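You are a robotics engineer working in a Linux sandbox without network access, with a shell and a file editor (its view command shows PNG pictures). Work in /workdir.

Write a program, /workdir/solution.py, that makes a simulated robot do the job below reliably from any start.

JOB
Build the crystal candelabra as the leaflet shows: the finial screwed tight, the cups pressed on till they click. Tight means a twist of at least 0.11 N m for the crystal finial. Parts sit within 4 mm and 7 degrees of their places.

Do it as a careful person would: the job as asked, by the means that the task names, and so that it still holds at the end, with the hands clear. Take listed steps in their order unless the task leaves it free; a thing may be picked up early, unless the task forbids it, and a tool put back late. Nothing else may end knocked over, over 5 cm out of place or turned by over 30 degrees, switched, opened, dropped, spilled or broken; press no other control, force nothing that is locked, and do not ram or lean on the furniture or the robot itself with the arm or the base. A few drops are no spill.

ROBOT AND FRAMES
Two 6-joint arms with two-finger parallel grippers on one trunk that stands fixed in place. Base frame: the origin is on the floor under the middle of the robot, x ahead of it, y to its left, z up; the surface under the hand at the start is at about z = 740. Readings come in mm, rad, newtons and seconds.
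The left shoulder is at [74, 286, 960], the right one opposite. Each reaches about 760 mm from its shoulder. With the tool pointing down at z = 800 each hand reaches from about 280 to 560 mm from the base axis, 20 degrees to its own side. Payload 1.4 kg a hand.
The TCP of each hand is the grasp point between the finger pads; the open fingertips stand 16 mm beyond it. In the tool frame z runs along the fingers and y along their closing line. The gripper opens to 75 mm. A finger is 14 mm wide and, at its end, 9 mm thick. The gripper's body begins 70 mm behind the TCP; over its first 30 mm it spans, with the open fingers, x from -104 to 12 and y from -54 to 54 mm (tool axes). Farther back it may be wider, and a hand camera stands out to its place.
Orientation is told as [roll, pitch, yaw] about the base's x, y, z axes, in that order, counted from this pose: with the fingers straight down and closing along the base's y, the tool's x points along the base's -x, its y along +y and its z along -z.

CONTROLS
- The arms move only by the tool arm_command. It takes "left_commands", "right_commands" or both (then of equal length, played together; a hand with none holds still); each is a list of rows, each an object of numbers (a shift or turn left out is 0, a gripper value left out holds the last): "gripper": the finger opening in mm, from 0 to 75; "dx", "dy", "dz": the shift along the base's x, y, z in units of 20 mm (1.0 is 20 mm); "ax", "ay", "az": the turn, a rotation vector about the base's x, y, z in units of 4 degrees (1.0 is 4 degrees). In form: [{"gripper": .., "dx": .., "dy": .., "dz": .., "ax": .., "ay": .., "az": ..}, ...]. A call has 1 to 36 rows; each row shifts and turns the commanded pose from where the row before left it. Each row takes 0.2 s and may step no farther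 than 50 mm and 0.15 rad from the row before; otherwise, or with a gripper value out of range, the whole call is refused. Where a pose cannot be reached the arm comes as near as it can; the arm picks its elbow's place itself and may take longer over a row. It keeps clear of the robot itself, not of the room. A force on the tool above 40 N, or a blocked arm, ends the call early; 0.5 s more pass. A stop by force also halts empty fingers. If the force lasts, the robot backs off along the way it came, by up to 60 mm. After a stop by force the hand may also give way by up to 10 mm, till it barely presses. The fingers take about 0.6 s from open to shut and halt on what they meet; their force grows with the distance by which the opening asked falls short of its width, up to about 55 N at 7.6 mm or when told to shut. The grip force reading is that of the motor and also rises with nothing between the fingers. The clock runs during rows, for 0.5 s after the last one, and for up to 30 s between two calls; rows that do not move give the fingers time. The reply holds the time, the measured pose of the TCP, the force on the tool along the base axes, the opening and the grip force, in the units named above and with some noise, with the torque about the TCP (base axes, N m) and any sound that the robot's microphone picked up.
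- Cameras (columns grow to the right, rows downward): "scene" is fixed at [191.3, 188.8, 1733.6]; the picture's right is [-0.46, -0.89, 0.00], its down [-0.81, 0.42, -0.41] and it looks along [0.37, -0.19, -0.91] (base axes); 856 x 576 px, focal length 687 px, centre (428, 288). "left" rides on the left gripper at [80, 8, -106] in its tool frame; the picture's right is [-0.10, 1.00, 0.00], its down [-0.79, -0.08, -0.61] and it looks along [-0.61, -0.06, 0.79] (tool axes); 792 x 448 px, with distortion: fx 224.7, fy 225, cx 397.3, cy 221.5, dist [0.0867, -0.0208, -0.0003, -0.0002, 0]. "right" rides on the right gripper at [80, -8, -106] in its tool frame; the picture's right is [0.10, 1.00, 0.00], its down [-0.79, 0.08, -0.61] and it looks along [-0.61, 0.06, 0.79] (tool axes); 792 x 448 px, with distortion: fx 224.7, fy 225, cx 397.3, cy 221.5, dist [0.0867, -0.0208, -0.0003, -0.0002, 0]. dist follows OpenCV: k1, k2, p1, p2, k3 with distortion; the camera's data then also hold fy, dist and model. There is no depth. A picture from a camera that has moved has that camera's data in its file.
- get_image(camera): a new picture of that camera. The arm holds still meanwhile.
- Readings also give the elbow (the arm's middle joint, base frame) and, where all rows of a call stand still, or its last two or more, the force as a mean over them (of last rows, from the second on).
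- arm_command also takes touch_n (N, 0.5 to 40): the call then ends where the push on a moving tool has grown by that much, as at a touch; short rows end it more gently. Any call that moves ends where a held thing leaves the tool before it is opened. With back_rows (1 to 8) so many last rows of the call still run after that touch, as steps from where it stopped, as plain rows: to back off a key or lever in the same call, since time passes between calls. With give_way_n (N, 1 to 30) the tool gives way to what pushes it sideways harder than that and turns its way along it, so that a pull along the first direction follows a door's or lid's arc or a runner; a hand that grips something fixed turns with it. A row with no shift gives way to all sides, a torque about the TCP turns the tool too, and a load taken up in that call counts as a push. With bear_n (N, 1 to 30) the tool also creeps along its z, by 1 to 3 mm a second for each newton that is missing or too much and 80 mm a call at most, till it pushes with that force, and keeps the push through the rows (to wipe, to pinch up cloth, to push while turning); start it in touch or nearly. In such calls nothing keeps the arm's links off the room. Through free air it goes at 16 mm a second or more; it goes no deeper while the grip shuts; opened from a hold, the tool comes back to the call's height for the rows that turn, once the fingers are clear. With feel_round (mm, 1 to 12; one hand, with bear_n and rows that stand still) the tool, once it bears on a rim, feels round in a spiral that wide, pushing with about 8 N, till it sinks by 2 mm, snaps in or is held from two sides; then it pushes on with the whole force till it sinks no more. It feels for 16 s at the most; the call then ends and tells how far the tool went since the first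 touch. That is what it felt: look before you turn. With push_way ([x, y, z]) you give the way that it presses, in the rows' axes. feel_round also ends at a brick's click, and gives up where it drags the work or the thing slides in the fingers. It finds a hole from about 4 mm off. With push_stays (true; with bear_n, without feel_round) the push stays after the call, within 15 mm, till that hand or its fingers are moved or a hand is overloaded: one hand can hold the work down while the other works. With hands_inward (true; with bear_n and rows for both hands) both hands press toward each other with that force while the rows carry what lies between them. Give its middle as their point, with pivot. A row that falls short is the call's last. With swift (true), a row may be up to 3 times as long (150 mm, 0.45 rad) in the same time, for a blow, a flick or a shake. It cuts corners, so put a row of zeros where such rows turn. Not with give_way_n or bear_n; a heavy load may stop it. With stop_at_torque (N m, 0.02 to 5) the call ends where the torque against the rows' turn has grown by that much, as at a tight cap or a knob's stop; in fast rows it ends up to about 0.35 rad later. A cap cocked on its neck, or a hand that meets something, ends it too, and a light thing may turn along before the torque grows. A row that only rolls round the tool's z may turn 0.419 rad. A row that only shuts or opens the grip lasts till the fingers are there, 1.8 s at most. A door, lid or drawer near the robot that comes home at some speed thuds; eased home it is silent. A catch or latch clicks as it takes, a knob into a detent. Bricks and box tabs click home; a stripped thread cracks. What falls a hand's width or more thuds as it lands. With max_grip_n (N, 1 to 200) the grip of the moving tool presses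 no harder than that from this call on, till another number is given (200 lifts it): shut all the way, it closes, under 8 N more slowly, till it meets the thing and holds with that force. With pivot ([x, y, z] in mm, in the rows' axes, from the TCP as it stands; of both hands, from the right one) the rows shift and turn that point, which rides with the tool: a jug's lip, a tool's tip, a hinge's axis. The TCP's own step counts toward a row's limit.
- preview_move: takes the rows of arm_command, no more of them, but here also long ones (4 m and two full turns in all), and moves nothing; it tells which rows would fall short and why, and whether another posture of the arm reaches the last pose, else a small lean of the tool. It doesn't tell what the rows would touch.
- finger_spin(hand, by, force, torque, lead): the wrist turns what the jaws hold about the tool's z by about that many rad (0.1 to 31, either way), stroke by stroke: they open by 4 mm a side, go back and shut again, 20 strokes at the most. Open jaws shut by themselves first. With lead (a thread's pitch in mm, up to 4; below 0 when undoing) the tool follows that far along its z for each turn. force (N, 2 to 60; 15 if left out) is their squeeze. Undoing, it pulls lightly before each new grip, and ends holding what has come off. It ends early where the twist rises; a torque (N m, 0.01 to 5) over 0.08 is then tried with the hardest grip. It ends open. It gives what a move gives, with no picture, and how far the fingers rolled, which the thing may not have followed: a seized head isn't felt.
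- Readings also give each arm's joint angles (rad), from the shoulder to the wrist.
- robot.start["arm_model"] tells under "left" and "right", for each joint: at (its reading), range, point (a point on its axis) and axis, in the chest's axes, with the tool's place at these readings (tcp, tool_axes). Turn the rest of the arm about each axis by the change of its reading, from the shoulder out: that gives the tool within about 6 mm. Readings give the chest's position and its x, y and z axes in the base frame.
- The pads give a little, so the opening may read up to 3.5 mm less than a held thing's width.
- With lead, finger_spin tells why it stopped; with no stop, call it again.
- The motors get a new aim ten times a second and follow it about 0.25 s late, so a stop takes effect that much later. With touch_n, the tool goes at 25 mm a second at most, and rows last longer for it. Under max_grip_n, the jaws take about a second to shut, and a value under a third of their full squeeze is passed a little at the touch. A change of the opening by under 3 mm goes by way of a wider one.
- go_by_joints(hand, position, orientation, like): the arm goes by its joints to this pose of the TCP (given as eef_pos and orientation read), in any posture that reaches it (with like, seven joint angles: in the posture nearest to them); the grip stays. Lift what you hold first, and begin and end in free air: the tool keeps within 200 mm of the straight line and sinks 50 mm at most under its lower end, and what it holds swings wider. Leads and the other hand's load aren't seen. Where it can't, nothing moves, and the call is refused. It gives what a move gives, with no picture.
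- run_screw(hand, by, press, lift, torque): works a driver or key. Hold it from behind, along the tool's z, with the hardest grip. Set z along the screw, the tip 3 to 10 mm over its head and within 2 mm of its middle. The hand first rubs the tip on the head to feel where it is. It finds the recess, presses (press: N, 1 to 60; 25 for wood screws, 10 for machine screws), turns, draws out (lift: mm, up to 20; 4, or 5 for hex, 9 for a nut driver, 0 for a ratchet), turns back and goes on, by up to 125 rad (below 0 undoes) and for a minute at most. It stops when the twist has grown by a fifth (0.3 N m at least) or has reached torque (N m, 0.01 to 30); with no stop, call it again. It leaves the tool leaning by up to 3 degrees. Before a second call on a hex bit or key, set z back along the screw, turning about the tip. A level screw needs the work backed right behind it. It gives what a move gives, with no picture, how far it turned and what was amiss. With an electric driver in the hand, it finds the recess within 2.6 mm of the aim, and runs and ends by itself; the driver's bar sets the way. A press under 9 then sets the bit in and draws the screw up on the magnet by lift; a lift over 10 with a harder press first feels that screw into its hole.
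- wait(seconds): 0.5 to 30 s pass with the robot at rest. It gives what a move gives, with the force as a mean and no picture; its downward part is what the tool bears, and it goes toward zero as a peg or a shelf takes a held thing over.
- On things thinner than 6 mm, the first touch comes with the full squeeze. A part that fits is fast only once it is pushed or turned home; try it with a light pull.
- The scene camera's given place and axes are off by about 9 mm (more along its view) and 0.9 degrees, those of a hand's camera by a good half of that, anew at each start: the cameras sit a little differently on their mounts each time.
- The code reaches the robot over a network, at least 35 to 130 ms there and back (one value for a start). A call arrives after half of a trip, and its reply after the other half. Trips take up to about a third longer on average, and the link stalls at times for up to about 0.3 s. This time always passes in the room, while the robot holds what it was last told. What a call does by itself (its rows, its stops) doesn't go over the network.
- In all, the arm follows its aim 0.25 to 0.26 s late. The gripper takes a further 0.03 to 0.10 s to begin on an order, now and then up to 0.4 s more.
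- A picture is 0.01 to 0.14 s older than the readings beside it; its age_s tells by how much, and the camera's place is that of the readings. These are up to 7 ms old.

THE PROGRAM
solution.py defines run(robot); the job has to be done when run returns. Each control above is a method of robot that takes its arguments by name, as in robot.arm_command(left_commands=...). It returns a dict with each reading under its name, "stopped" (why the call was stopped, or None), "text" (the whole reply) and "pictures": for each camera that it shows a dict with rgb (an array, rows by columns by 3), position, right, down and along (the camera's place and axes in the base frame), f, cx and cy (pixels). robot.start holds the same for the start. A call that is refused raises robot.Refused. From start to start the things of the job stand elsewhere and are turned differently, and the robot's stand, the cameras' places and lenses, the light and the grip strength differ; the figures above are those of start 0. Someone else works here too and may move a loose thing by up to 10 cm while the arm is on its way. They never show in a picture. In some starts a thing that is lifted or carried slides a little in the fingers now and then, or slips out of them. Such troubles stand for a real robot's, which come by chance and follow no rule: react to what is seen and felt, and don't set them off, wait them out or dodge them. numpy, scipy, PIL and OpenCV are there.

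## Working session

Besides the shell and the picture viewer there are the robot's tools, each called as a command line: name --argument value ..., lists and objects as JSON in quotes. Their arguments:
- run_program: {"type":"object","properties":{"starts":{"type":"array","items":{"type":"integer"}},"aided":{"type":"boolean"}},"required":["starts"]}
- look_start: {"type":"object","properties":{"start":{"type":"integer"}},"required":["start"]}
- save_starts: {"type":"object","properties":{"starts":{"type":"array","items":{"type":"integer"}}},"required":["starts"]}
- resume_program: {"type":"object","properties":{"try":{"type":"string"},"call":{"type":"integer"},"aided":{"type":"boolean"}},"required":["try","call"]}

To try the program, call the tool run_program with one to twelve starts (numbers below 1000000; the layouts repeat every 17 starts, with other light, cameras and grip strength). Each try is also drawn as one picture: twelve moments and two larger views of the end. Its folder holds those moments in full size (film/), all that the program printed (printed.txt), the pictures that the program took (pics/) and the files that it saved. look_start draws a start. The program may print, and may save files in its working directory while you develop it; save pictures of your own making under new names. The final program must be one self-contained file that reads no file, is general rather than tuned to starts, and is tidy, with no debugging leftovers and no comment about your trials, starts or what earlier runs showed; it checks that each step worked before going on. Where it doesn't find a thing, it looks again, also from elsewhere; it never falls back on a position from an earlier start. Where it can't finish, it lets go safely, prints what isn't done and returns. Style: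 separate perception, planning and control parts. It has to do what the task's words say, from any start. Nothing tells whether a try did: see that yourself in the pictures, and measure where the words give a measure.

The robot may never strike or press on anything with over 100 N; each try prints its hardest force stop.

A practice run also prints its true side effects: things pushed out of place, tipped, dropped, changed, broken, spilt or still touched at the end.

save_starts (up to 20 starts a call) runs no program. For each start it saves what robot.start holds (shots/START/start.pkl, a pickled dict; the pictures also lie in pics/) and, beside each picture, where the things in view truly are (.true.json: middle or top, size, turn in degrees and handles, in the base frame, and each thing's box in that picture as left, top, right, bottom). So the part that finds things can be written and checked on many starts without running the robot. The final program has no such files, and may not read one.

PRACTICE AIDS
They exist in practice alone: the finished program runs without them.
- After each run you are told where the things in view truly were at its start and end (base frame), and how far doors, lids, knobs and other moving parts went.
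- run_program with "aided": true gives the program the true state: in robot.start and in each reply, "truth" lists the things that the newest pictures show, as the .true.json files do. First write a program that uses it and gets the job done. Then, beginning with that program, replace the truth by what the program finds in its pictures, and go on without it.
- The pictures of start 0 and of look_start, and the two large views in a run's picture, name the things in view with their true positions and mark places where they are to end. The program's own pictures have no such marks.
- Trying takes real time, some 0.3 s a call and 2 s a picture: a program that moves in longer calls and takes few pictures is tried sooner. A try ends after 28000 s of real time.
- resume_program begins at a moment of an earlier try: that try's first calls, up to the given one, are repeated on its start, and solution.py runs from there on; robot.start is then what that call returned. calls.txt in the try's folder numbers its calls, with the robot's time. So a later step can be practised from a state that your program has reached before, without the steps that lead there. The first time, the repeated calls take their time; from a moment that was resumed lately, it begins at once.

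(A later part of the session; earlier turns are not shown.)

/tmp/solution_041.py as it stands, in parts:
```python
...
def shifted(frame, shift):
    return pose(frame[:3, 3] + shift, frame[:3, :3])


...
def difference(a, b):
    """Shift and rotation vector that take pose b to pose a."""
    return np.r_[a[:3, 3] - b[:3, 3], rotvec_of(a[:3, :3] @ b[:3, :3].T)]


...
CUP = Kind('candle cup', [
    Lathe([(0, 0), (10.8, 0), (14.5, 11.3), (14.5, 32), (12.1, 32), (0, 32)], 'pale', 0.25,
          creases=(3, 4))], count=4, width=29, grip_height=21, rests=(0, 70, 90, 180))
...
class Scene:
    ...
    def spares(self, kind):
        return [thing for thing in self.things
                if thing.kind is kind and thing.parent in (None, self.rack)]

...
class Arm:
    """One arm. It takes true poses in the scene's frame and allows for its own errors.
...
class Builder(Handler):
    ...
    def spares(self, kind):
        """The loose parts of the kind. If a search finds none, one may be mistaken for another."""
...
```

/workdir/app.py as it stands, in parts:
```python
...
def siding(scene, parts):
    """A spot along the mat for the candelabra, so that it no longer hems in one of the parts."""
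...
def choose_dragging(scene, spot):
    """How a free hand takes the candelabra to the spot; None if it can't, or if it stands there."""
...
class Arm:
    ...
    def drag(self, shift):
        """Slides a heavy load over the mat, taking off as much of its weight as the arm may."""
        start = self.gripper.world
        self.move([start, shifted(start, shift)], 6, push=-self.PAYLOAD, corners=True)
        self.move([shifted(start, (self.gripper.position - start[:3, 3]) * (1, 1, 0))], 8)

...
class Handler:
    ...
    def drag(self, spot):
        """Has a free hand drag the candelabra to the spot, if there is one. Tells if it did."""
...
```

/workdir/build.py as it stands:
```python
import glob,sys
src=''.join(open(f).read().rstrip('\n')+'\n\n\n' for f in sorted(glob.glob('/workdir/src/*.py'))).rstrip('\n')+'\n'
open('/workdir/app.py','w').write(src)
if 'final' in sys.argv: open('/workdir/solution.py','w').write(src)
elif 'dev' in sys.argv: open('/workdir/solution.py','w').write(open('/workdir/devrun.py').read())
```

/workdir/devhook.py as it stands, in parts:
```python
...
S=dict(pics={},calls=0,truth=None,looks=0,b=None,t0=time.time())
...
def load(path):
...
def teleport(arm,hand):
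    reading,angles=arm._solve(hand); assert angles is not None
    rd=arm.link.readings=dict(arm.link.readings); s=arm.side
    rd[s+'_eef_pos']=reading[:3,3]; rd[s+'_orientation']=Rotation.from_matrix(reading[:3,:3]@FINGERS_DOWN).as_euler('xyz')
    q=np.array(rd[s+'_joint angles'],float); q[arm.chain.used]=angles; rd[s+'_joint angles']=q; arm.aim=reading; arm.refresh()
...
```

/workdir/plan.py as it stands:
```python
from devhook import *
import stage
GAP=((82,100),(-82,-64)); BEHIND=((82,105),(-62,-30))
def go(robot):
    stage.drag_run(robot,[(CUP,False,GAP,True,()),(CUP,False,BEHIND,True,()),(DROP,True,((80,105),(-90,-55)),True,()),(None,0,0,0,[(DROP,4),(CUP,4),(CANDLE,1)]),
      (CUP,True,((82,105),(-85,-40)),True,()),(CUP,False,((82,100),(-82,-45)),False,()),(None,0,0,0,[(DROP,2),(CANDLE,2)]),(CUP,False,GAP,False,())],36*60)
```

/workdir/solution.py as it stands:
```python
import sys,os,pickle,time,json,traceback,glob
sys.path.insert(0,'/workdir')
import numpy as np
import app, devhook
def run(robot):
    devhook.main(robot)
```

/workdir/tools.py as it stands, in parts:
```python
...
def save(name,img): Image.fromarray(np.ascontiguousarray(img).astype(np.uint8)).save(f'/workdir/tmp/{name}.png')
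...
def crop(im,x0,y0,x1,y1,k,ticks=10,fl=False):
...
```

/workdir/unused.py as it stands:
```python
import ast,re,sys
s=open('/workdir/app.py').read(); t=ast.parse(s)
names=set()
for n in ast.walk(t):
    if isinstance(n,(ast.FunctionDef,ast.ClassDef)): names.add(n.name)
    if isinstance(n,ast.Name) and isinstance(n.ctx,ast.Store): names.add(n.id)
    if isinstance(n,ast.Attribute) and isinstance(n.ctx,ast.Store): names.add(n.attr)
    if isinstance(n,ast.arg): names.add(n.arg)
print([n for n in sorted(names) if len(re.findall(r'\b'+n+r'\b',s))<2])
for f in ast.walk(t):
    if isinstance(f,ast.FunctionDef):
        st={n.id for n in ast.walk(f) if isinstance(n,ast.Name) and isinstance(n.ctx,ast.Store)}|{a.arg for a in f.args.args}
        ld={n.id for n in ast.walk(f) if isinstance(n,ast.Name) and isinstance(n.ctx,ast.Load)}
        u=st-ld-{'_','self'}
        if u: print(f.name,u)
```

```bash
cd /workdir; export OMP_NUM_THREADS=1 OPENBLAS_NUM_THREADS=1; python3 build.py final; python3 unused.py; awk 'length>100' solution.py; sed -n 1,32p solution.py; diff /tmp/solution_041.py solution.py; python3 - <<'EOF'
import glob
from devhook import *
import devhook
devhook.LOG=open('/dev/null','w')
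b=load('runs/042_start600/state_579_carry.pkl'); S['b']=b
sp=siding(b.scene,b.scene.spares(CUP)); t=choose_dragging(b.scene,sp); print(sp,t.arm.side)
arm=t.arm; teleport(arm,t.poses[-1])
def fake(self,aims,grip=None,**o):
    d=np.array([difference(q,p) for p,q in zip([self.aim]+aims,aims)]); print(len(aims),d.sum(0)/U,np.abs(d/U).max(0)); self.aim=aims[-1]
    if abs(d.sum(0)[1])>50: a=self.aim; teleport(self,shifted(t.poses[-1],(sp-b.scene.foot.position)*.95)); self.aim=a
Arm.play=fake
arm.drag((sp-b.scene.foot.position)*(1,1,0))
EOF
```

```text
[]
outline {'eye'}
"""Builds the crystal candelabra: ball, spacer, barrel, crown, finial, drops, cups, candles.

Perception fits the outlines of the kit's shapes to the pictures of the two hand cameras.
That locates the cameras, the parts and whatever a hand holds in one common frame.
Planning picks the hand poses, and control moves the arms there and feels the parts home.
Lengths are in mm, angles in rad unless a name says otherwise, forces in N.
"""
import itertools

import cv2
import numpy as np
from scipy.spatial import ConvexHull
from scipy.spatial.transform import Rotation

# ======================================================================== geometry

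UP = np.array([0.0, 0.0, 1.0])
FINGERS_DOWN = np.diag([-1.0, 1.0, -1.0])
DEG = np.pi / 180


def unit(v):
    v = np.asarray(v, float)
    return v / np.maximum(np.linalg.norm(v, axis=-1, keepdims=True), 1e-12)


def turn(rotvec):
    return cv2.Rodrigues(np.asarray(rotvec, float))[0]


def rotvec_of(rotation):
    return cv2.Rodrigues(np.ascontiguousarray(rotation))[0].ravel()
402c402
<            (0, ROD_HEIGHT)])])
---
>            (0, ROD_HEIGHT)])], width=29.5, grip_height=195)  # Its handle is the tight finial.
1073a1074,1084
>     def is_capped(self):
>         """Whether the finial is tight, so that the candelabra is one piece."""
>         return any(thing.kind is FINIAL and thing.fixed for thing in self.kit)
> 
>     @property
>     def obstacles(self):
>         """The things to keep clear of. A capped candelabra counts even while it is sought."""
>         missing = set(self.missing) - ({self.foot, self.crown} if self.is_capped else set())
>         return [thing for thing in self.kit if missing.isdisjoint(thing.lineage())]
> 
>     @property
1081a1093,1095
>     def held_by(self, arm):
>         return next((thing for thing in self.things if thing.parent is arm.gripper), None)
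> 
1410c1424
< LOOK_HEIGHT, HOVER = 55.0, 20.0
---
> LOOK_HEIGHT, HOVER, NEAR_ENOUGH = 55.0, 20.0, 20.0
1467c1481
<         for thing in scene.things:
---
>         for thing in scene.obstacles:
1832a1847,1877
> def siding(scene, parts):
>     """A spot along the mat for the candelabra, so that it no longer hems in one of the parts."""
>     foot, along = scene.foot, scene.mat.world[:3, 1]
>     along = along * np.sign((foot.position - scene.rack.position) @ along)
>     for part in parts:
>         offset = (part.kind.middle(part.world) - foot.position) * (1, 1, 0)
>         if foot not in part.lineage() and np.linalg.norm(offset) < 170 and offset @ along < 50:
>             return foot.position + along * (offset @ along + 215)
>     return None
> 
> 
> def choose_dragging(scene, spot):
>     """How a free hand takes the candelabra to the spot; None if it can't, or if it stands there."""
>     foot, opening, shift = scene.foot, FOOT.width + 20, spot - scene.foot.position
>     loose = [thing for thing in scene.things if thing.parent is None and thing is not foot]
>     way = [FOOT.body(frame) for frame in between(foot.world, shifted(foot.world, shift), 20)]
>     if (not scene.is_capped or scene.crown not in scene.things
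>             or np.linalg.norm(shift) < NEAR_ENOUGH or any(crowded(body, loose) for body in way)):
>         return None
>     best = (np.inf, None)
>     for arm in [arm for arm in scene.arms if not scene.held_by(arm)]:
>         space, reach = Space(scene, arm, opening), np.linalg.norm(spot - arm.shoulder) / 200
>         options = [(cost + reach, poses) for tilt in (35, 40, 45, 50)
>                    for cost, poses in takings(arm, foot, foot.world, tilt * DEG)
>                    if all(space.margin(shifted(hand, shift)) > 0.15 for hand in poses[::2])]
>         cost, poses = least_strained(space, options, best[0])
>         if poses:
>             best = (cost, Taking(arm, foot, foot.world, opening, poses))
>     return best[1]
> 
> 
1950c1995
<     STIFFNESS = np.array([80.0, 80, 80, 10, 10, 10])
---
>     STIFFNESS, PAYLOAD = np.array([80.0, 80, 80, 10, 10, 10]), 13.0
2083a2129,2134
>     def drag(self, shift):
>         """Slides a heavy load over the mat, taking off as much of its weight as the arm may."""
>         start = self.gripper.world
>         self.move([start, shifted(start, shift)], 6, push=-self.PAYLOAD, corners=True)
>         self.move([shifted(start, (self.gripper.position - start[:3, 3]) * (1, 1, 0))], 8)
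> 
2186c2237,2240
<     """Moves the hands about the scene: to look, to take a part and to set it down again."""
---
>     """Moves the hands about the scene: to look, to take a part and to set it down again.
> 
>     Home is where the candelabra belongs, once it has been moved aside.
>     """
2192c2246
<         self.worker, self.tours = self.arms[0], 0
---
>         self.worker, self.tours, self.home = self.arms[0], 0, None
2197,2199d2250
<     def held_by(self, arm):
<         return next((thing for thing in self.scene.things if thing.parent is arm.gripper), None)
< 
2218c2269
<         part = self.held_by(arm)
---
>         part = self.scene.held_by(arm)
2229c2280
<         space = self.space(arm, grip, leave=self.scene.things)
---
>         space = self.space(arm, grip, leave=self.scene.kit)
2259c2310
<                     self.travel(arm, hand, None if self.held_by(arm) else 20)
---
>                     self.travel(arm, hand, None if self.scene.held_by(arm) else 20)
2303c2354
<         self.confirm(outlines, [part], least=1)
---
>         self.confirm(outlines, [part], least=part is not self.scene.foot)
2306c2357,2360
<         """A way to take one of the parts. Where there is none, their places are doubted."""
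---
>         """A way to take one of the parts, if need be with the candelabra moved aside.
> 
>         Where there is none, their places are doubted.
>         """
2307a2362,2364
>         hemmed_in = taking is None or taking.rough and self.home is None
>         if hemmed_in and self.drag(siding(self.scene, parts)):
>             taking = choose_taking(self.scene, parts)
2352c2409
<         part = self.held_by(arm)
---
>         part = self.scene.held_by(arm)
2363a2421,2445
>     def drag(self, spot):
>         """Has a free hand drag the candelabra to the spot, if there is one. Tells if it did."""
>         foot, worker = self.scene.foot, self.worker
>         taking = None if spot is None else choose_dragging(self.scene, spot)
>         if taking is None:
>             return False
>         arm, stand = taking.arm, foot.world
>         self.home = foot.position if self.home is None else self.home
>         self.park(self.other(arm))
>         try:
>             self.grasp(taking)
>             arm.drag((spot - foot.position) * (1, 1, 0))
>         finally:
>             self.worker = worker
>             foot.rest_on(None)
>             foot.world = shifted(stand, (foot.position - stand[:3, 3]) * (1, 1, 0))
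>             arm.relax()
>             arm.set_grip(taking.opening)
>             self.back_off(arm)
>         loose = self.scene.sway() | {foot: freedom(5, 0.25, lift=0)}
>         self.confirm(self.scene.look([arm], loose, (16, 8, 3)), list(loose))
>         if np.linalg.norm(foot.position - spot) > NEAR_ENOUGH:
>             raise Trouble('the candelabra has not come to its spot')
>         return True
> 
2373c2455
<         part = self.held_by(arm)
---
>         part = self.scene.held_by(arm)
2475c2557
<             if not self.held_by(self.worker):
---
>             if not self.scene.held_by(self.worker):
2477c2559
<             arm, part, poses = self.worker, self.held_by(self.worker), None
---
>             arm, part, poses = self.worker, self.scene.held_by(self.worker), None
2478a2561
>                 self.drag(self.home)
2594c2677,2678
<         steps = [(self.park, self.worker), (self.park, self.other(self.worker))]
---
>         steps = [(self.drag, self.home), (self.park, self.worker),
>                  (self.park, self.other(self.worker))]
[493.2 105.9 743.9] left
38 [ 33.1  87.2  74.9  -6.5 -14.   -0.8] [1.8 5.8 5.3 0.6 0.8 0.1]
13 [-31.9  11.3 -75.6   6.8  13.8   1.3] [2.9 1.  6.9 0.6 1.3 0.1]
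```

```bash
cd /workdir; cp solution.py /tmp/solution_045.py; cp -r src /tmp/src_045; cmp app.py solution.py && echo final; df -h /workdir | tail -1
```

```text
final
/dev/vda        252G   20G   62G  25% /
```

run_program --starts '[7000,7001,7002,7003,7004,7005,7006,7007,7008,7009,7010,7011]'

```text
start 7000: the program ran to its end; ended at 1135 s after 735 calls; force stops 0; side effects: none; picture: runs/045_start7000/film.png
truly, at the start (base frame, mm): candelabra foot middle [495.0, -5.0, 838.0], turned -90.0 degrees; crystal ball bead middle [390.0, 295.0, 765.0], turned -90.0 degrees; rhinestone spacer middle [390.0, 220.0, 754.0], turned -90.0 degrees; pink barrel bead middle [390.0, 150.0, 770.0], turned -90.0 degrees; candelabra crown middle [540.0, 230.0, 770.0], turned -45.0 degrees; pink crystal drop middle [535.0, -150.0, 797.0], turned -90.0 degrees; white taper candle middle [610.0, -150.0, 811.0], turned -90.0 degrees; pink crystal drop middle [535.0, -205.0, 797.0], turned -90.0 degrees; white taper candle middle [610.0, -205.0, 811.0], turned -90.0 degrees; pink crystal drop middle [535.0, -260.0, 797.0], turned -90.0 degrees; white taper candle middle [610.0, -260.0, 811.0], turned -90.0 degrees; pink crystal drop middle [535.0, -315.0, 797.0], turned -90.0 degrees; white taper candle middle [610.0, -315.0, 811.0], turned -90.0 degrees; crystal finial middle [383.0, -230.0, 767.0], turned 180.0 degrees; candle cup middle [455.0, -150.0, 764.0], turned 180.0 degrees; candle cup middle [455.0, -205.0, 764.0], turned 180.0 degrees
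truly, at the end (base frame, mm): candelabra foot middle [495.0, -2.0, 838.0], turned -94.0 degrees; crystal ball bead middle [495.0, -2.0, 799.0], turned -116.0 degrees; rhinestone spacer middle [495.0, -2.0, 822.0], turned -90.0 degrees; pink barrel bead middle [496.0, -3.0, 851.0], turned -106.0 degrees; candelabra crown middle [495.0, -2.0, 894.0], turned -92.0 degrees; pink crystal drop middle [541.0, 41.0, 883.0], turned -107.0 degrees; white taper candle middle [580.0, -5.0, 966.0], turned -63.0 degrees; pink crystal drop middle [538.0, -46.0, 883.0], turned -49.0 degrees; white taper candle middle [499.0, 83.0, 966.0], turned -22.0 degrees; pink crystal drop middle [454.0, 45.0, 883.0], turned -64.0 degrees; white taper candle middle [492.0, -87.0, 966.0], turned -30.0 degrees; pink crystal drop middle [451.0, -43.0, 883.0], turned -66.0 degrees; white taper candle middle [411.0, 1.0, 966.0], turned -47.0 degrees; crystal finial middle [495.0, -2.0, 936.0], turned 157.0 degrees; candle cup middle [580.0, -5.0, 915.0], turned 130.0 degrees; candle cup middle [499.0, 83.0, 915.0], turned 123.0 degrees
The candelabra is built.

start 7001: the program ran to its end; ended at 1150 s after 732 calls; force stops 0; side effects: none; picture: runs/045_start7001/film.png
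truly, at the start (base frame, mm): candelabra foot middle [495.0, -5.0, 838.0], turned -90.0 degrees; crystal ball bead middle [390.0, 295.0, 765.0], turned -90.0 degrees; rhinestone spacer middle [390.0, 220.0, 754.0], turned -90.0 degrees; pink barrel bead middle [390.0, 150.0, 770.0], turned -90.0 degrees; candelabra crown middle [540.0, 230.0, 770.0], turned -45.0 degrees; pink crystal drop middle [535.0, -150.0, 797.0], turned -90.0 degrees; white taper candle middle [610.0, -150.0, 811.0], turned -90.0 degrees; pink crystal drop middle [535.0, -205.0, 797.0], turned -90.0 degrees; white taper candle middle [610.0, -205.0, 811.0], turned -90.0 degrees; pink crystal drop middle [535.0, -260.0, 797.0], turned -90.0 degrees; white taper candle middle [610.0, -260.0, 811.0], turned -90.0 degrees; pink crystal drop middle [535.0, -315.0, 797.0], turned -90.0 degrees; white taper candle middle [610.0, -315.0, 811.0], turned -90.0 degrees; crystal finial middle [383.0, -230.0, 767.0], turned 180.0 degrees; candle cup middle [455.0, -150.0, 764.0], turned 180.0 degrees; candle cup middle [455.0, -205.0, 764.0], turned 180.0 degrees
truly, at the end (base frame, mm): candelabra foot middle [492.0, -8.0, 838.0], turned -94.0 degrees; crystal ball bead middle [492.0, -8.0, 799.0], turned -116.0 degrees; rhinestone spacer middle [493.0, -8.0, 822.0], turned -92.0 degrees; pink barrel bead middle [493.0, -9.0, 851.0], turned -106.0 degrees; candelabra crown middle [493.0, -9.0, 894.0], turned -93.0 degrees; pink crystal drop middle [539.0, 34.0, 883.0], turned -105.0 degrees; white taper candle middle [496.0, 76.0, 966.0], turned -62.0 degrees; pink crystal drop middle [535.0, -53.0, 883.0], turned -35.0 degrees; white taper candle middle [578.0, -12.0, 966.0], turned -57.0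 degrees; pink crystal drop middle [451.0, 37.0, 883.0], turned -61.0 degrees; white taper candle middle [489.0, -93.0, 966.0], turned -31.0 degrees; pink crystal drop middle [447.0, -49.0, 883.0], turned -64.0 degrees; white taper candle middle [408.0, -5.0, 966.0], turned -59.0 degrees; crystal finial middle [492.0, -8.0, 936.0], turned 159.0 degrees; candle cup middle [577.0, -12.0, 915.0], turned 171.0 degrees; candle cup middle [496.0, 76.0, 915.0], turned 137.0 degrees
A step did not work: the candle cup has been moved.
The candelabra is built.

start 7002: the program ran to its end; ended at 1090 s after 667 calls; force stops 0; side effects: none; picture: runs/045_start7002/film.png
truly, at the start (base frame, mm): candelabra foot middle [495.0, -5.0, 838.0], turned -90.0 degrees; crystal ball bead middle [390.0, 295.0, 765.0], turned -90.0 degrees; rhinestone spacer middle [390.0, 220.0, 754.0], turned -90.0 degrees; pink barrel bead middle [390.0, 150.0, 770.0], turned -90.0 degrees; candelabra crown middle [540.0, 230.0, 770.0], turned -45.0 degrees; pink crystal drop middle [535.0, -150.0, 797.0], turned -90.0 degrees; white taper candle middle [610.0, -150.0, 811.0], turned -90.0 degrees; pink crystal drop middle [535.0, -205.0, 797.0], turned -90.0 degrees; white taper candle middle [610.0, -205.0, 811.0], turned -90.0 degrees; pink crystal drop middle [535.0, -260.0, 797.0], turned -90.0 degrees; white taper candle middle [610.0, -260.0, 811.0], turned -90.0 degrees; pink crystal drop middle [535.0, -315.0, 797.0], turned -90.0 degrees; white taper candle middle [610.0, -315.0, 811.0], turned -90.0 degrees; crystal finial middle [383.0, -230.0, 767.0], turned 180.0 degrees; candle cup middle [455.0, -150.0, 764.0], turned 180.0 degrees; candle cup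 middle [455.0, -205.0, 764.0], turned 180.0 degrees
truly, at the end (base frame, mm): candelabra foot middle [495.0, -4.0, 838.0], turned -94.0 degrees; crystal ball bead middle [494.0, -4.0, 799.0], turned -115.0 degrees; rhinestone spacer middle [494.0, -4.0, 822.0], turned -90.0 degrees; pink barrel bead middle [495.0, -4.0, 851.0], turned -104.0 degrees; candelabra crown middle [495.0, -5.0, 894.0], turned -2.0 degrees; pink crystal drop middle [539.0, 38.0, 883.0], turned -94.0 degrees; white taper candle middle [580.0, -8.0, 966.0], turned -87.0 degrees; pink crystal drop middle [536.0, -50.0, 883.0], turned -29.0 degrees; white taper candle middle [499.0, 81.0, 966.0], turned -45.0 degrees; pink crystal drop middle [452.0, 41.0, 883.0], turned -51.0 degrees; white taper candle middle [491.0, -89.0, 966.0], turned -55.0 degrees; pink crystal drop middle [448.0, -47.0, 883.0], turned -65.0 degrees; white taper candle middle [410.0, -1.0, 966.0], turned -35.0 degrees; crystal finial middle [495.0, -4.0, 936.0], turned 155.0 degrees; candle cup middle [580.0, -8.0, 915.0], turned 154.0 degrees; candle cup middle [499.0, 80.0, 915.0], turned 173.0 degrees
A step did not work: the left hand stopped: stopped in row 6 (left hand): the held thing left the tool; the commanded pose is now the measured one.
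The candelabra is built.

start 7003: the program ran to its end; ended at 1065 s after 649 calls; force stops 0; side effects: none; picture: runs/045_start7003/film.png
truly, at the start (base frame, mm): candelabra foot middle [487.0, -19.0, 838.0], turned -91.0 degrees; crystal ball bead middle [386.0, 283.0, 765.0], turned -91.0 degrees; rhinestone spacer middle [385.0, 208.0, 754.0], turned -91.0 degrees; pink barrel bead middle [384.0, 138.0, 770.0], turned -91.0 degrees; candelabra crown middle [535.0, 215.0, 770.0], turned -46.0 degrees; pink crystal drop middle [524.0, -164.0, 797.0], turned -91.0 degrees; white taper candle middle [599.0, -166.0, 811.0], turned -91.0 degrees; pink crystal drop middle [523.0, -219.0, 797.0], turned -91.0 degrees; white taper candle middle [598.0, -221.0, 811.0], turned -91.0 degrees; pink crystal drop middle [523.0, -274.0, 797.0], turned -91.0 degrees; white taper candle middle [598.0, -276.0, 811.0], turned -91.0 degrees; pink crystal drop middle [522.0, -329.0, 797.0], turned -91.0 degrees; white taper candle middle [597.0, -331.0, 811.0], turned -91.0 degrees; crystal finial middle [371.0, -242.0, 767.0], turned 179.0 degrees; candle cup middle [444.0, -163.0, 764.0], turned 179.0 degrees; candle cup middle [443.0, -218.0, 764.0], turned 179.0 degrees
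truly, at the end (base frame, mm): candelabra foot middle [486.0, -17.0, 838.0], turned -95.0 degrees; crystal ball bead middle [486.0, -17.0, 799.0], turned -116.0 degrees; rhinestone spacer middle [486.0, -17.0, 822.0], turned -91.0 degrees; pink barrel bead middle [486.0, -17.0, 851.0], turned -105.0 degrees; candelabra crown middle [486.0, -17.0, 894.0], turned -93.0 degrees; pink crystal drop middle [533.0, 26.0, 883.0], turned -110.0 degrees; white taper candle middle [571.0, -22.0, 966.0], turned -65.0 degrees; pink crystal drop middle [529.0, -62.0, 883.0], turned -36.0 degrees; white taper candle middle [491.0, 68.0, 966.0], turned -34.0 degrees; pink crystal drop middle [445.0, 30.0, 883.0], turned -63.0 degrees; white taper candle middle [482.0, -102.0, 966.0], turned -31.0 degrees; pink crystal drop middle [442.0, -58.0, 883.0], turned -47.0 degrees; white taper candle middle [402.0, -12.0, 966.0], turned -58.0 degrees; crystal finial middle [486.0, -17.0, 936.0], turned 167.0 degrees; candle cup middle [571.0, -22.0, 915.0], turned 153.0 degrees; candle cup middle [491.0, 68.0, 915.0], turned 173.0 degrees
The candelabra is built.

start 7004: the program ran to its end; ended at 1150 s after 696 calls; force stops 0; side effects: none; picture: runs/045_start7004/film.png
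truly, at the start (base frame, mm): candelabra foot middle [495.0, -5.0, 838.0], turned -90.0 degrees; crystal ball bead middle [390.0, 295.0, 765.0], turned -90.0 degrees; rhinestone spacer middle [390.0, 220.0, 754.0], turned -90.0 degrees; pink barrel bead middle [390.0, 150.0, 770.0], turned -90.0 degrees; candelabra crown middle [540.0, 230.0, 770.0], turned -45.0 degrees; pink crystal drop middle [535.0, -150.0, 797.0], turned -90.0 degrees; white taper candle middle [610.0, -150.0, 811.0], turned -90.0 degrees; pink crystal drop middle [535.0, -205.0, 797.0], turned -90.0 degrees; white taper candle middle [610.0, -205.0, 811.0], turned -90.0 degrees; pink crystal drop middle [535.0, -260.0, 797.0], turned -90.0 degrees; white taper candle middle [610.0, -260.0, 811.0], turned -90.0 degrees; pink crystal drop middle [535.0, -315.0, 797.0], turned -90.0 degrees; white taper candle middle [610.0, -315.0, 811.0], turned -90.0 degrees; crystal finial middle [383.0, -230.0, 767.0], turned 180.0 degrees; candle cup middle [455.0, -150.0, 764.0], turned 180.0 degrees; candle cup middle [455.0, -205.0, 764.0], turned 180.0 degrees
truly, at the end (base frame, mm): candelabra foot middle [494.0, -6.0, 838.0], turned -94.0 degrees; crystal ball bead middle [494.0, -6.0, 799.0], turned -116.0 degrees; rhinestone spacer middle [494.0, -5.0, 822.0], turned -88.0 degrees; pink barrel bead middle [494.0, -6.0, 851.0], turned -105.0 degrees; candelabra crown middle [494.0, -6.0, 894.0], turned -93.0 degrees; pink crystal drop middle [538.0, 36.0, 883.0], turned -107.0 degrees; white taper candle middle [579.0, -10.0, 966.0], turned -86.0 degrees; pink crystal drop middle [535.0, -52.0, 883.0], turned -48.0 degrees; white taper candle middle [498.0, 78.0, 966.0], turned -34.0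 degrees; pink crystal drop middle [451.0, 38.0, 883.0], turned -54.0 degrees; white taper candle middle [490.0, -91.0, 966.0], turned -32.0 degrees; pink crystal drop middle [447.0, -49.0, 883.0], turned -66.0 degrees; white taper candle middle [409.0, -3.0, 966.0], turned -59.0 degrees; crystal finial middle [494.0, -6.0, 936.0], turned 149.0 degrees; candle cup middle [579.0, -10.0, 915.0], turned 129.0 degrees; candle cup middle [498.0, 79.0, 915.0], turned 136.0 degrees
The candelabra is built.

start 7005: the program ran to its end; ended at 1138 s after 751 calls; force stops 0; side effects: none; picture: runs/045_start7005/film.png
truly, at the start (base frame, mm): candelabra foot middle [495.0, -5.0, 838.0], turned -90.0 degrees; crystal ball bead middle [390.0, 295.0, 765.0], turned -90.0 degrees; rhinestone spacer middle [390.0, 220.0, 754.0], turned -90.0 degrees; pink barrel bead middle [390.0, 150.0, 770.0], turned -90.0 degrees; candelabra crown middle [540.0, 230.0, 770.0], turned -45.0 degrees; pink crystal drop middle [535.0, -150.0, 797.0], turned -90.0 degrees; white taper candle middle [610.0, -150.0, 811.0], turned -90.0 degrees; pink crystal drop middle [535.0, -205.0, 797.0], turned -90.0 degrees; white taper candle middle [610.0, -205.0, 811.0], turned -90.0 degrees; pink crystal drop middle [535.0, -260.0, 797.0], turned -90.0 degrees; white taper candle middle [610.0, -260.0, 811.0], turned -90.0 degrees; pink crystal drop middle [535.0, -315.0, 797.0], turned -90.0 degrees; white taper candle middle [610.0, -315.0, 811.0], turned -90.0 degrees; crystal finial middle [383.0, -230.0, 767.0], turned 180.0 degrees; candle cup middle [455.0, -150.0, 764.0], turned 180.0 degrees; candle cup middle [455.0, -205.0, 764.0], turned 180.0 degrees
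truly, at the end (base frame, mm): candelabra foot middle [494.0, -5.0, 838.0], turned -95.0 degrees; crystal ball bead middle [494.0, -5.0, 799.0], turned -116.0 degrees; rhinestone spacer middle [494.0, -5.0, 822.0], turned -116.0 degrees; pink barrel bead middle [494.0, -5.0, 851.0], turned -106.0 degrees; candelabra crown middle [494.0, -5.0, 894.0], turned -93.0 degrees; pink crystal drop middle [540.0, 37.0, 883.0], turned -107.0 degrees; white taper candle middle [579.0, -9.0, 966.0], turned -65.0 degrees; pink crystal drop middle [537.0, -50.0, 883.0], turned -36.0 degrees; white taper candle middle [498.0, 80.0, 966.0], turned -47.0 degrees; pink crystal drop middle [454.0, 42.0, 883.0], turned -65.0 degrees; white taper candle middle [489.0, -90.0, 966.0], turned -32.0 degrees; pink crystal drop middle [449.0, -45.0, 883.0], turned -66.0 degrees; white taper candle middle [409.0, -1.0, 966.0], turned -47.0 degrees; crystal finial middle [494.0, -5.0, 936.0], turned 152.0 degrees; candle cup middle [579.0, -9.0, 915.0], turned 141.0 degrees; candle cup middle [498.0, 80.0, 915.0], turned 172.0 degrees
The candelabra is built.

start 7006: the program ran to its end; ended at 1192 s after 736 calls; force stops 0; side effects: none; picture: runs/045_start7006/film.png
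truly, at the start (base frame, mm): candelabra foot middle [490.0, -17.0, 838.0], turned -89.0 degrees; crystal ball bead middle [382.0, 282.0, 765.0], turned -89.0 degrees; rhinestone spacer middle [383.0, 207.0, 754.0], turned -89.0 degrees; pink barrel bead middle [384.0, 137.0, 770.0], turned -89.0 degrees; candelabra crown middle [533.0, 218.0, 770.0], turned -44.0 degrees; pink crystal drop middle [531.0, -162.0, 797.0], turned -89.0 degrees; white taper candle middle [606.0, -161.0, 811.0], turned -89.0 degrees; pink crystal drop middle [532.0, -217.0, 797.0], turned -89.0 degrees; white taper candle middle [607.0, -216.0, 811.0], turned -89.0 degrees; pink crystal drop middle [532.0, -272.0, 797.0], turned -89.0 degrees; white taper candle middle [607.0, -271.0, 811.0], turned -89.0 degrees; pink crystal drop middle [533.0, -327.0, 797.0], turned -89.0 degrees; white taper candle middle [608.0, -326.0, 811.0], turned -89.0 degrees; crystal finial middle [380.0, -243.0, 767.0], turned -179.0 degrees; candle cup middle [451.0, -163.0, 764.0], turned -179.0 degrees; candle cup middle [452.0, -218.0, 764.0], turned -179.0 degrees
truly, at the end (base frame, mm): candelabra foot middle [487.0, -17.0, 838.0], turned -92.0 degrees; crystal ball bead middle [487.0, -16.0, 799.0], turned -114.0 degrees; rhinestone spacer middle [487.0, -16.0, 822.0], turned -114.0 degrees; pink barrel bead middle [487.0, -17.0, 851.0], turned -104.0 degrees; candelabra crown middle [487.0, -16.0, 894.0], turned -90.0 degrees; pink crystal drop middle [531.0, 27.0, 883.0], turned -108.0 degrees; white taper candle middle [572.0, -17.0, 966.0], turned -63.0 degrees; pink crystal drop middle [530.0, -61.0, 883.0], turned -49.0 degrees; white taper candle middle [487.0, 69.0, 966.0], turned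 -45.0 degrees; pink crystal drop middle [442.0, 27.0, 883.0], turned -65.0 degrees; white taper candle middle [487.0, -101.0, 966.0], turned -31.0 degrees; pink crystal drop middle [443.0, -60.0, 883.0], turned -66.0 degrees; white taper candle middle [402.0, -16.0, 966.0], turned -47.0 degrees; crystal finial middle [487.0, -17.0, 936.0], turned 156.0 degrees; candle cup middle [572.0, -16.0, 915.0], turned 129.0 degrees; candle cup middle [487.0, 69.0, 915.0], turned 136.0 degrees
The candelabra is built.

start 7007: the program ran to its end; ended at 1063 s after 673 calls; force stops 0; side effects: none; picture: runs/045_start7007/film.png
truly, at the start (base frame, mm): candelabra foot middle [495.0, -5.0, 838.0], turned -90.0 degrees; crystal ball bead middle [390.0, 295.0, 765.0], turned -90.0 degrees; rhinestone spacer middle [390.0, 220.0, 754.0], turned -90.0 degrees; pink barrel bead middle [390.0, 150.0, 770.0], turned -90.0 degrees; candelabra crown middle [540.0, 230.0, 770.0], turned -45.0 degrees; pink crystal drop middle [535.0, -150.0, 797.0], turned -90.0 degrees; white taper candle middle [610.0, -150.0, 811.0], turned -90.0 degrees; pink crystal drop middle [535.0, -205.0, 797.0], turned -90.0 degrees; white taper candle middle [610.0, -205.0, 811.0], turned -90.0 degrees; pink crystal drop middle [535.0, -260.0, 797.0], turned -90.0 degrees; white taper candle middle [610.0, -260.0, 811.0], turned -90.0 degrees; pink crystal drop middle [535.0, -315.0, 797.0], turned -90.0 degrees; white taper candle middle [610.0, -315.0, 811.0], turned -90.0 degrees; crystal finial middle [383.0, -230.0, 767.0], turned 180.0 degrees; candle cup middle [455.0, -150.0, 764.0], turned 180.0 degrees; candle cup middle [455.0, -205.0, 764.0], turned 180.0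 degrees
truly, at the end (base frame, mm): candelabra foot middle [493.0, -4.0, 838.0], turned -94.0 degrees; crystal ball bead middle [493.0, -4.0, 799.0], turned -114.0 degrees; rhinestone spacer middle [494.0, -4.0, 822.0], turned -91.0 degrees; pink barrel bead middle [493.0, -4.0, 851.0], turned -104.0 degrees; candelabra crown middle [493.0, -4.0, 894.0], turned -92.0 degrees; pink crystal drop middle [538.0, 40.0, 883.0], turned -107.0 degrees; white taper candle middle [578.0, -8.0, 966.0], turned -64.0 degrees; pink crystal drop middle [535.0, -50.0, 883.0], turned -48.0 degrees; white taper candle middle [497.0, 81.0, 966.0], turned -35.0 degrees; pink crystal drop middle [452.0, 42.0, 883.0], turned -64.0 degrees; white taper candle middle [489.0, -89.0, 966.0], turned -31.0 degrees; pink crystal drop middle [449.0, -45.0, 883.0], turned -65.0 degrees; white taper candle middle [408.0, -1.0, 966.0], turned -59.0 degrees; crystal finial middle [493.0, -4.0, 936.0], turned 153.0 degrees; candle cup middle [578.0, -8.0, 915.0], turned 130.0 degrees; candle cup middle [496.0, 81.0, 915.0], turned 173.0 degrees
A step did not work: the candle cup has been moved.
A step did not work: the candle cup has been moved.
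The candelabra is built.

start 7008: the program ran to its end; ended at 1153 s after 710 calls; force stops 0; side effects: none; picture: runs/045_start7008/film.png
truly, at the start (base frame, mm): candelabra foot middle [494.0, -3.0, 838.0], turned -89.0 degrees; crystal ball bead middle [383.0, 295.0, 765.0], turned -89.0 degrees; rhinestone spacer middle [385.0, 220.0, 754.0], turned -89.0 degrees; pink barrel bead middle [386.0, 150.0, 770.0], turned -89.0 degrees; candelabra crown middle [535.0, 233.0, 770.0], turned -44.0 degrees; pink crystal drop middle [536.0, -147.0, 797.0], turned -89.0 degrees; white taper candle middle [611.0, -146.0, 811.0], turned -89.0 degrees; pink crystal drop middle [537.0, -202.0, 797.0], turned -89.0 degrees; white taper candle middle [612.0, -201.0, 811.0], turned -89.0 degrees; pink crystal drop middle [538.0, -257.0, 797.0], turned -89.0 degrees; white taper candle middle [613.0, -256.0, 811.0], turned -89.0 degrees; pink crystal drop middle [539.0, -312.0, 797.0], turned -89.0 degrees; white taper candle middle [614.0, -311.0, 811.0], turned -89.0 degrees; crystal finial middle [386.0, -230.0, 767.0], turned -179.0 degrees; candle cup middle [456.0, -149.0, 764.0], turned -179.0 degrees; candle cup middle [457.0, -204.0, 764.0], turned -179.0 degrees
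truly, at the end (base frame, mm): candelabra foot middle [493.0, -2.0, 838.0], turned -92.0 degrees; crystal ball bead middle [493.0, -2.0, 799.0], turned -113.0 degrees; rhinestone spacer middle [493.0, -2.0, 822.0], turned -86.0 degrees; pink barrel bead middle [493.0, -3.0, 851.0], turned -102.0 degrees; candelabra crown middle [494.0, -3.0, 894.0], turned -91.0 degrees; pink crystal drop middle [539.0, 41.0, 883.0], turned -108.0 degrees; white taper candle middle [494.0, 82.0, 966.0], turned -63.0 degrees; pink crystal drop middle [538.0, -46.0, 883.0], turned -48.0 degrees; white taper candle middle [579.0, -4.0, 966.0], turned -58.0 degrees; pink crystal drop middle [451.0, 41.0, 883.0], turned -71.0 degrees; white taper candle middle [492.0, -88.0, 966.0], turned -44.0 degrees; pink crystal drop middle [450.0, -46.0, 883.0], turned -54.0 degrees; white taper candle middle [408.0, -2.0, 966.0], turned -60.0 degrees; crystal finial middle [493.0, -2.0, 936.0], turned 157.0 degrees; candle cup middle [579.0, -3.0, 915.0], turned 154.0 degrees; candle cup middle [495.0, 82.0, 915.0], turned 137.0 degrees
The candelabra is built.

start 7009: the program ran to its end; ended at 1126 s after 693 calls; force stops 0; side effects: none; picture: runs/045_start7009/film.png
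truly, at the start (base frame, mm): candelabra foot middle [495.0, -5.0, 838.0], turned -90.0 degrees; crystal ball bead middle [390.0, 295.0, 765.0], turned -90.0 degrees; rhinestone spacer middle [390.0, 220.0, 754.0], turned -90.0 degrees; pink barrel bead middle [390.0, 150.0, 770.0], turned -90.0 degrees; candelabra crown middle [540.0, 230.0, 770.0], turned -45.0 degrees; pink crystal drop middle [535.0, -150.0, 797.0], turned -90.0 degrees; white taper candle middle [610.0, -150.0, 811.0], turned -90.0 degrees; pink crystal drop middle [535.0, -205.0, 797.0], turned -90.0 degrees; white taper candle middle [610.0, -205.0, 811.0], turned -90.0 degrees; pink crystal drop middle [535.0, -260.0, 797.0], turned -90.0 degrees; white taper candle middle [610.0, -260.0, 811.0], turned -90.0 degrees; pink crystal drop middle [535.0, -315.0, 797.0], turned -90.0 degrees; white taper candle middle [610.0, -315.0, 811.0], turned -90.0 degrees; crystal finial middle [383.0, -230.0, 767.0], turned 180.0 degrees; candle cup middle [455.0, -150.0, 764.0], turned 180.0 degrees; candle cup middle [455.0, -205.0, 764.0], turned 180.0 degrees
truly, at the end (base frame, mm): candelabra foot middle [493.0, -5.0, 838.0], turned -94.0 degrees; crystal ball bead middle [493.0, -6.0, 799.0], turned -115.0 degrees; rhinestone spacer middle [493.0, -6.0, 822.0], turned -85.0 degrees; pink barrel bead middle [493.0, -6.0, 851.0], turned -104.0 degrees; candelabra crown middle [494.0, -5.0, 894.0], turned -92.0 degrees; pink crystal drop middle [539.0, 39.0, 883.0], turned -105.0 degrees; white taper candle middle [578.0, -8.0, 966.0], turned -75.0 degrees; pink crystal drop middle [537.0, -49.0, 883.0], turned -35.0 degrees; white taper candle middle [490.0, -90.0, 966.0], turned -61.0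 degrees; pink crystal drop middle [447.0, -47.0, 883.0], turned -47.0 degrees; white taper candle middle [496.0, 80.0, 966.0], turned -51.0 degrees; pink crystal drop middle [451.0, 40.0, 883.0], turned -68.0 degrees; white taper candle middle [409.0, -2.0, 966.0], turned -46.0 degrees; crystal finial middle [493.0, -5.0, 936.0], turned 160.0 degrees; candle cup middle [578.0, -8.0, 915.0], turned 131.0 degrees; candle cup middle [497.0, 80.0, 915.0], turned 138.0 degrees
The candelabra is built.

start 7010: the program ran to its end; ended at 1148 s after 721 calls; force stops 0; side effects: none; picture: runs/045_start7010/film.png
truly, at the start (base frame, mm): candelabra foot middle [495.0, -5.0, 838.0], turned -90.0 degrees; crystal ball bead middle [390.0, 295.0, 765.0], turned -90.0 degrees; rhinestone spacer middle [390.0, 220.0, 754.0], turned -90.0 degrees; pink barrel bead middle [390.0, 150.0, 770.0], turned -90.0 degrees; candelabra crown middle [540.0, 230.0, 770.0], turned -45.0 degrees; pink crystal drop middle [535.0, -150.0, 797.0], turned -90.0 degrees; white taper candle middle [610.0, -150.0, 811.0], turned -90.0 degrees; pink crystal drop middle [535.0, -205.0, 797.0], turned -90.0 degrees; white taper candle middle [610.0, -205.0, 811.0], turned -90.0 degrees; pink crystal drop middle [535.0, -260.0, 797.0], turned -90.0 degrees; white taper candle middle [610.0, -260.0, 811.0], turned -90.0 degrees; pink crystal drop middle [535.0, -315.0, 797.0], turned -90.0 degrees; white taper candle middle [610.0, -315.0, 811.0], turned -90.0 degrees; crystal finial middle [383.0, -230.0, 767.0], turned 180.0 degrees; candle cup middle [455.0, -150.0, 764.0], turned 180.0 degrees; candle cup middle [455.0, -205.0, 764.0], turned 180.0 degrees
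truly, at the end (base frame, mm): candelabra foot middle [492.0, -7.0, 838.0], turned -94.0 degrees; crystal ball bead middle [492.0, -7.0, 799.0], turned -115.0 degrees; rhinestone spacer middle [492.0, -7.0, 822.0], turned -92.0 degrees; pink barrel bead middle [492.0, -7.0, 851.0], turned -105.0 degrees; candelabra crown middle [492.0, -7.0, 894.0], turned -93.0 degrees; pink crystal drop middle [537.0, 36.0, 883.0], turned -108.0 degrees; white taper candle middle [577.0, -11.0, 966.0], turned -75.0 degrees; pink crystal drop middle [533.0, -52.0, 883.0], turned -48.0 degrees; white taper candle middle [496.0, 78.0, 966.0], turned -34.0 degrees; pink crystal drop middle [451.0, 40.0, 883.0], turned -65.0 degrees; white taper candle middle [488.0, -92.0, 966.0], turned -32.0 degrees; pink crystal drop middle [447.0, -48.0, 883.0], turned -66.0 degrees; white taper candle middle [407.0, -4.0, 966.0], turned -59.0 degrees; crystal finial middle [492.0, -7.0, 936.0], turned 157.0 degrees; candle cup middle [577.0, -11.0, 915.0], turned 153.0 degrees; candle cup middle [496.0, 78.0, 915.0], turned 172.0 degrees
The candelabra is built.

start 7011: the program ran to its end; ended at 1126 s after 691 calls; force stops 0; side effects: none; picture: runs/045_start7011/film.png
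truly, at the start (base frame, mm): candelabra foot middle [495.0, -5.0, 838.0], turned -90.0 degrees; crystal ball bead middle [390.0, 295.0, 765.0], turned -90.0 degrees; rhinestone spacer middle [390.0, 220.0, 754.0], turned -90.0 degrees; pink barrel bead middle [390.0, 150.0, 770.0], turned -90.0 degrees; candelabra crown middle [540.0, 230.0, 770.0], turned -45.0 degrees; pink crystal drop middle [535.0, -150.0, 797.0], turned -90.0 degrees; white taper candle middle [610.0, -150.0, 811.0], turned -90.0 degrees; pink crystal drop middle [535.0, -205.0, 797.0], turned -90.0 degrees; white taper candle middle [610.0, -205.0, 811.0], turned -90.0 degrees; pink crystal drop middle [535.0, -260.0, 797.0], turned -90.0 degrees; white taper candle middle [610.0, -260.0, 811.0], turned -90.0 degrees; pink crystal drop middle [535.0, -315.0, 797.0], turned -90.0 degrees; white taper candle middle [610.0, -315.0, 811.0], turned -90.0 degrees; crystal finial middle [383.0, -230.0, 767.0], turned 180.0 degrees; candle cup middle [455.0, -150.0, 764.0], turned 180.0 degrees; candle cup middle [455.0, -205.0, 764.0], turned 180.0 degrees
truly, at the end (base frame, mm): candelabra foot middle [497.0, -2.0, 838.0], turned -95.0 degrees; crystal ball bead middle [497.0, -1.0, 799.0], turned -117.0 degrees; rhinestone spacer middle [497.0, -2.0, 822.0], turned -117.0 degrees; pink barrel bead middle [497.0, -2.0, 851.0], turned -107.0 degrees; candelabra crown middle [497.0, -2.0, 894.0], turned -94.0 degrees; pink crystal drop middle [543.0, 40.0, 883.0], turned -107.0 degrees; white taper candle middle [582.0, -7.0, 966.0], turned -64.0 degrees; pink crystal drop middle [538.0, -47.0, 883.0], turned -48.0 degrees; white taper candle middle [503.0, 83.0, 966.0], turned -33.0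 degrees; pink crystal drop middle [458.0, 46.0, 883.0], turned -63.0 degrees; white taper candle middle [491.0, -86.0, 966.0], turned -31.0 degrees; pink crystal drop middle [451.0, -41.0, 883.0], turned -65.0 degrees; white taper candle middle [413.0, 5.0, 966.0], turned -46.0 degrees; crystal finial middle [497.0, -2.0, 936.0], turned 153.0 degrees; candle cup middle [582.0, -8.0, 915.0], turned 140.0 degrees; candle cup middle [503.0, 83.0, 915.0], turned 136.0 degrees
The candelabra is built.
```

```bash
cd /workdir; cmp solution.py runs/045_start7000/solution.py && cmp solution.py /tmp/solution_045.py && echo "solution.py is the tested file"; grep -nE "open\(|pickle|truth|import " solution.py; ls runs/045_start7002/film; grep -c . runs/045_start7002/calls.txt; python3 - <<'EOF'
from PIL import Image, ImageDraw
import glob
tiles=[]
for d in sorted(glob.glob('/workdir/runs/045_*')):
    f=sorted(glob.glob(d+'/film/*'))
    f=[x for x in f if 'scene' in x] or f
    im=Image.open(f[-1]).convert('RGB'); w,h=im.size
    t=im.crop((int(w*.2),int(h*.2),int(w*.8),int(h*.95))).resize((480,404),Image.LANCZOS); ImageDraw.Draw(t).text((4,4),d[-4:]+' '+f[-1].split('/')[-1],fill='yellow'); tiles.append(t)
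out=Image.new('RGB',(480*4,404*3))
for i,t in enumerate(tiles): out.paste(t,(480*(i%4),404*(i//4)))
out.save('/workdir/tmp/ends_045.png')
EOF
```

```text
solution.py is the tested file
8:import itertools
10:import cv2
11:import numpy as np
12:from scipy.spatial import ConvexHull
13:from scipy.spatial.transform import Rotation
00_0s.png
01_59s.png
02_83s.png
03_126s.png
04_188s.png
05_285s.png
06_354s.png
07_493s.png
08_678s.png
09_879s.png
10_976s.png
11_1090s.png
667
```

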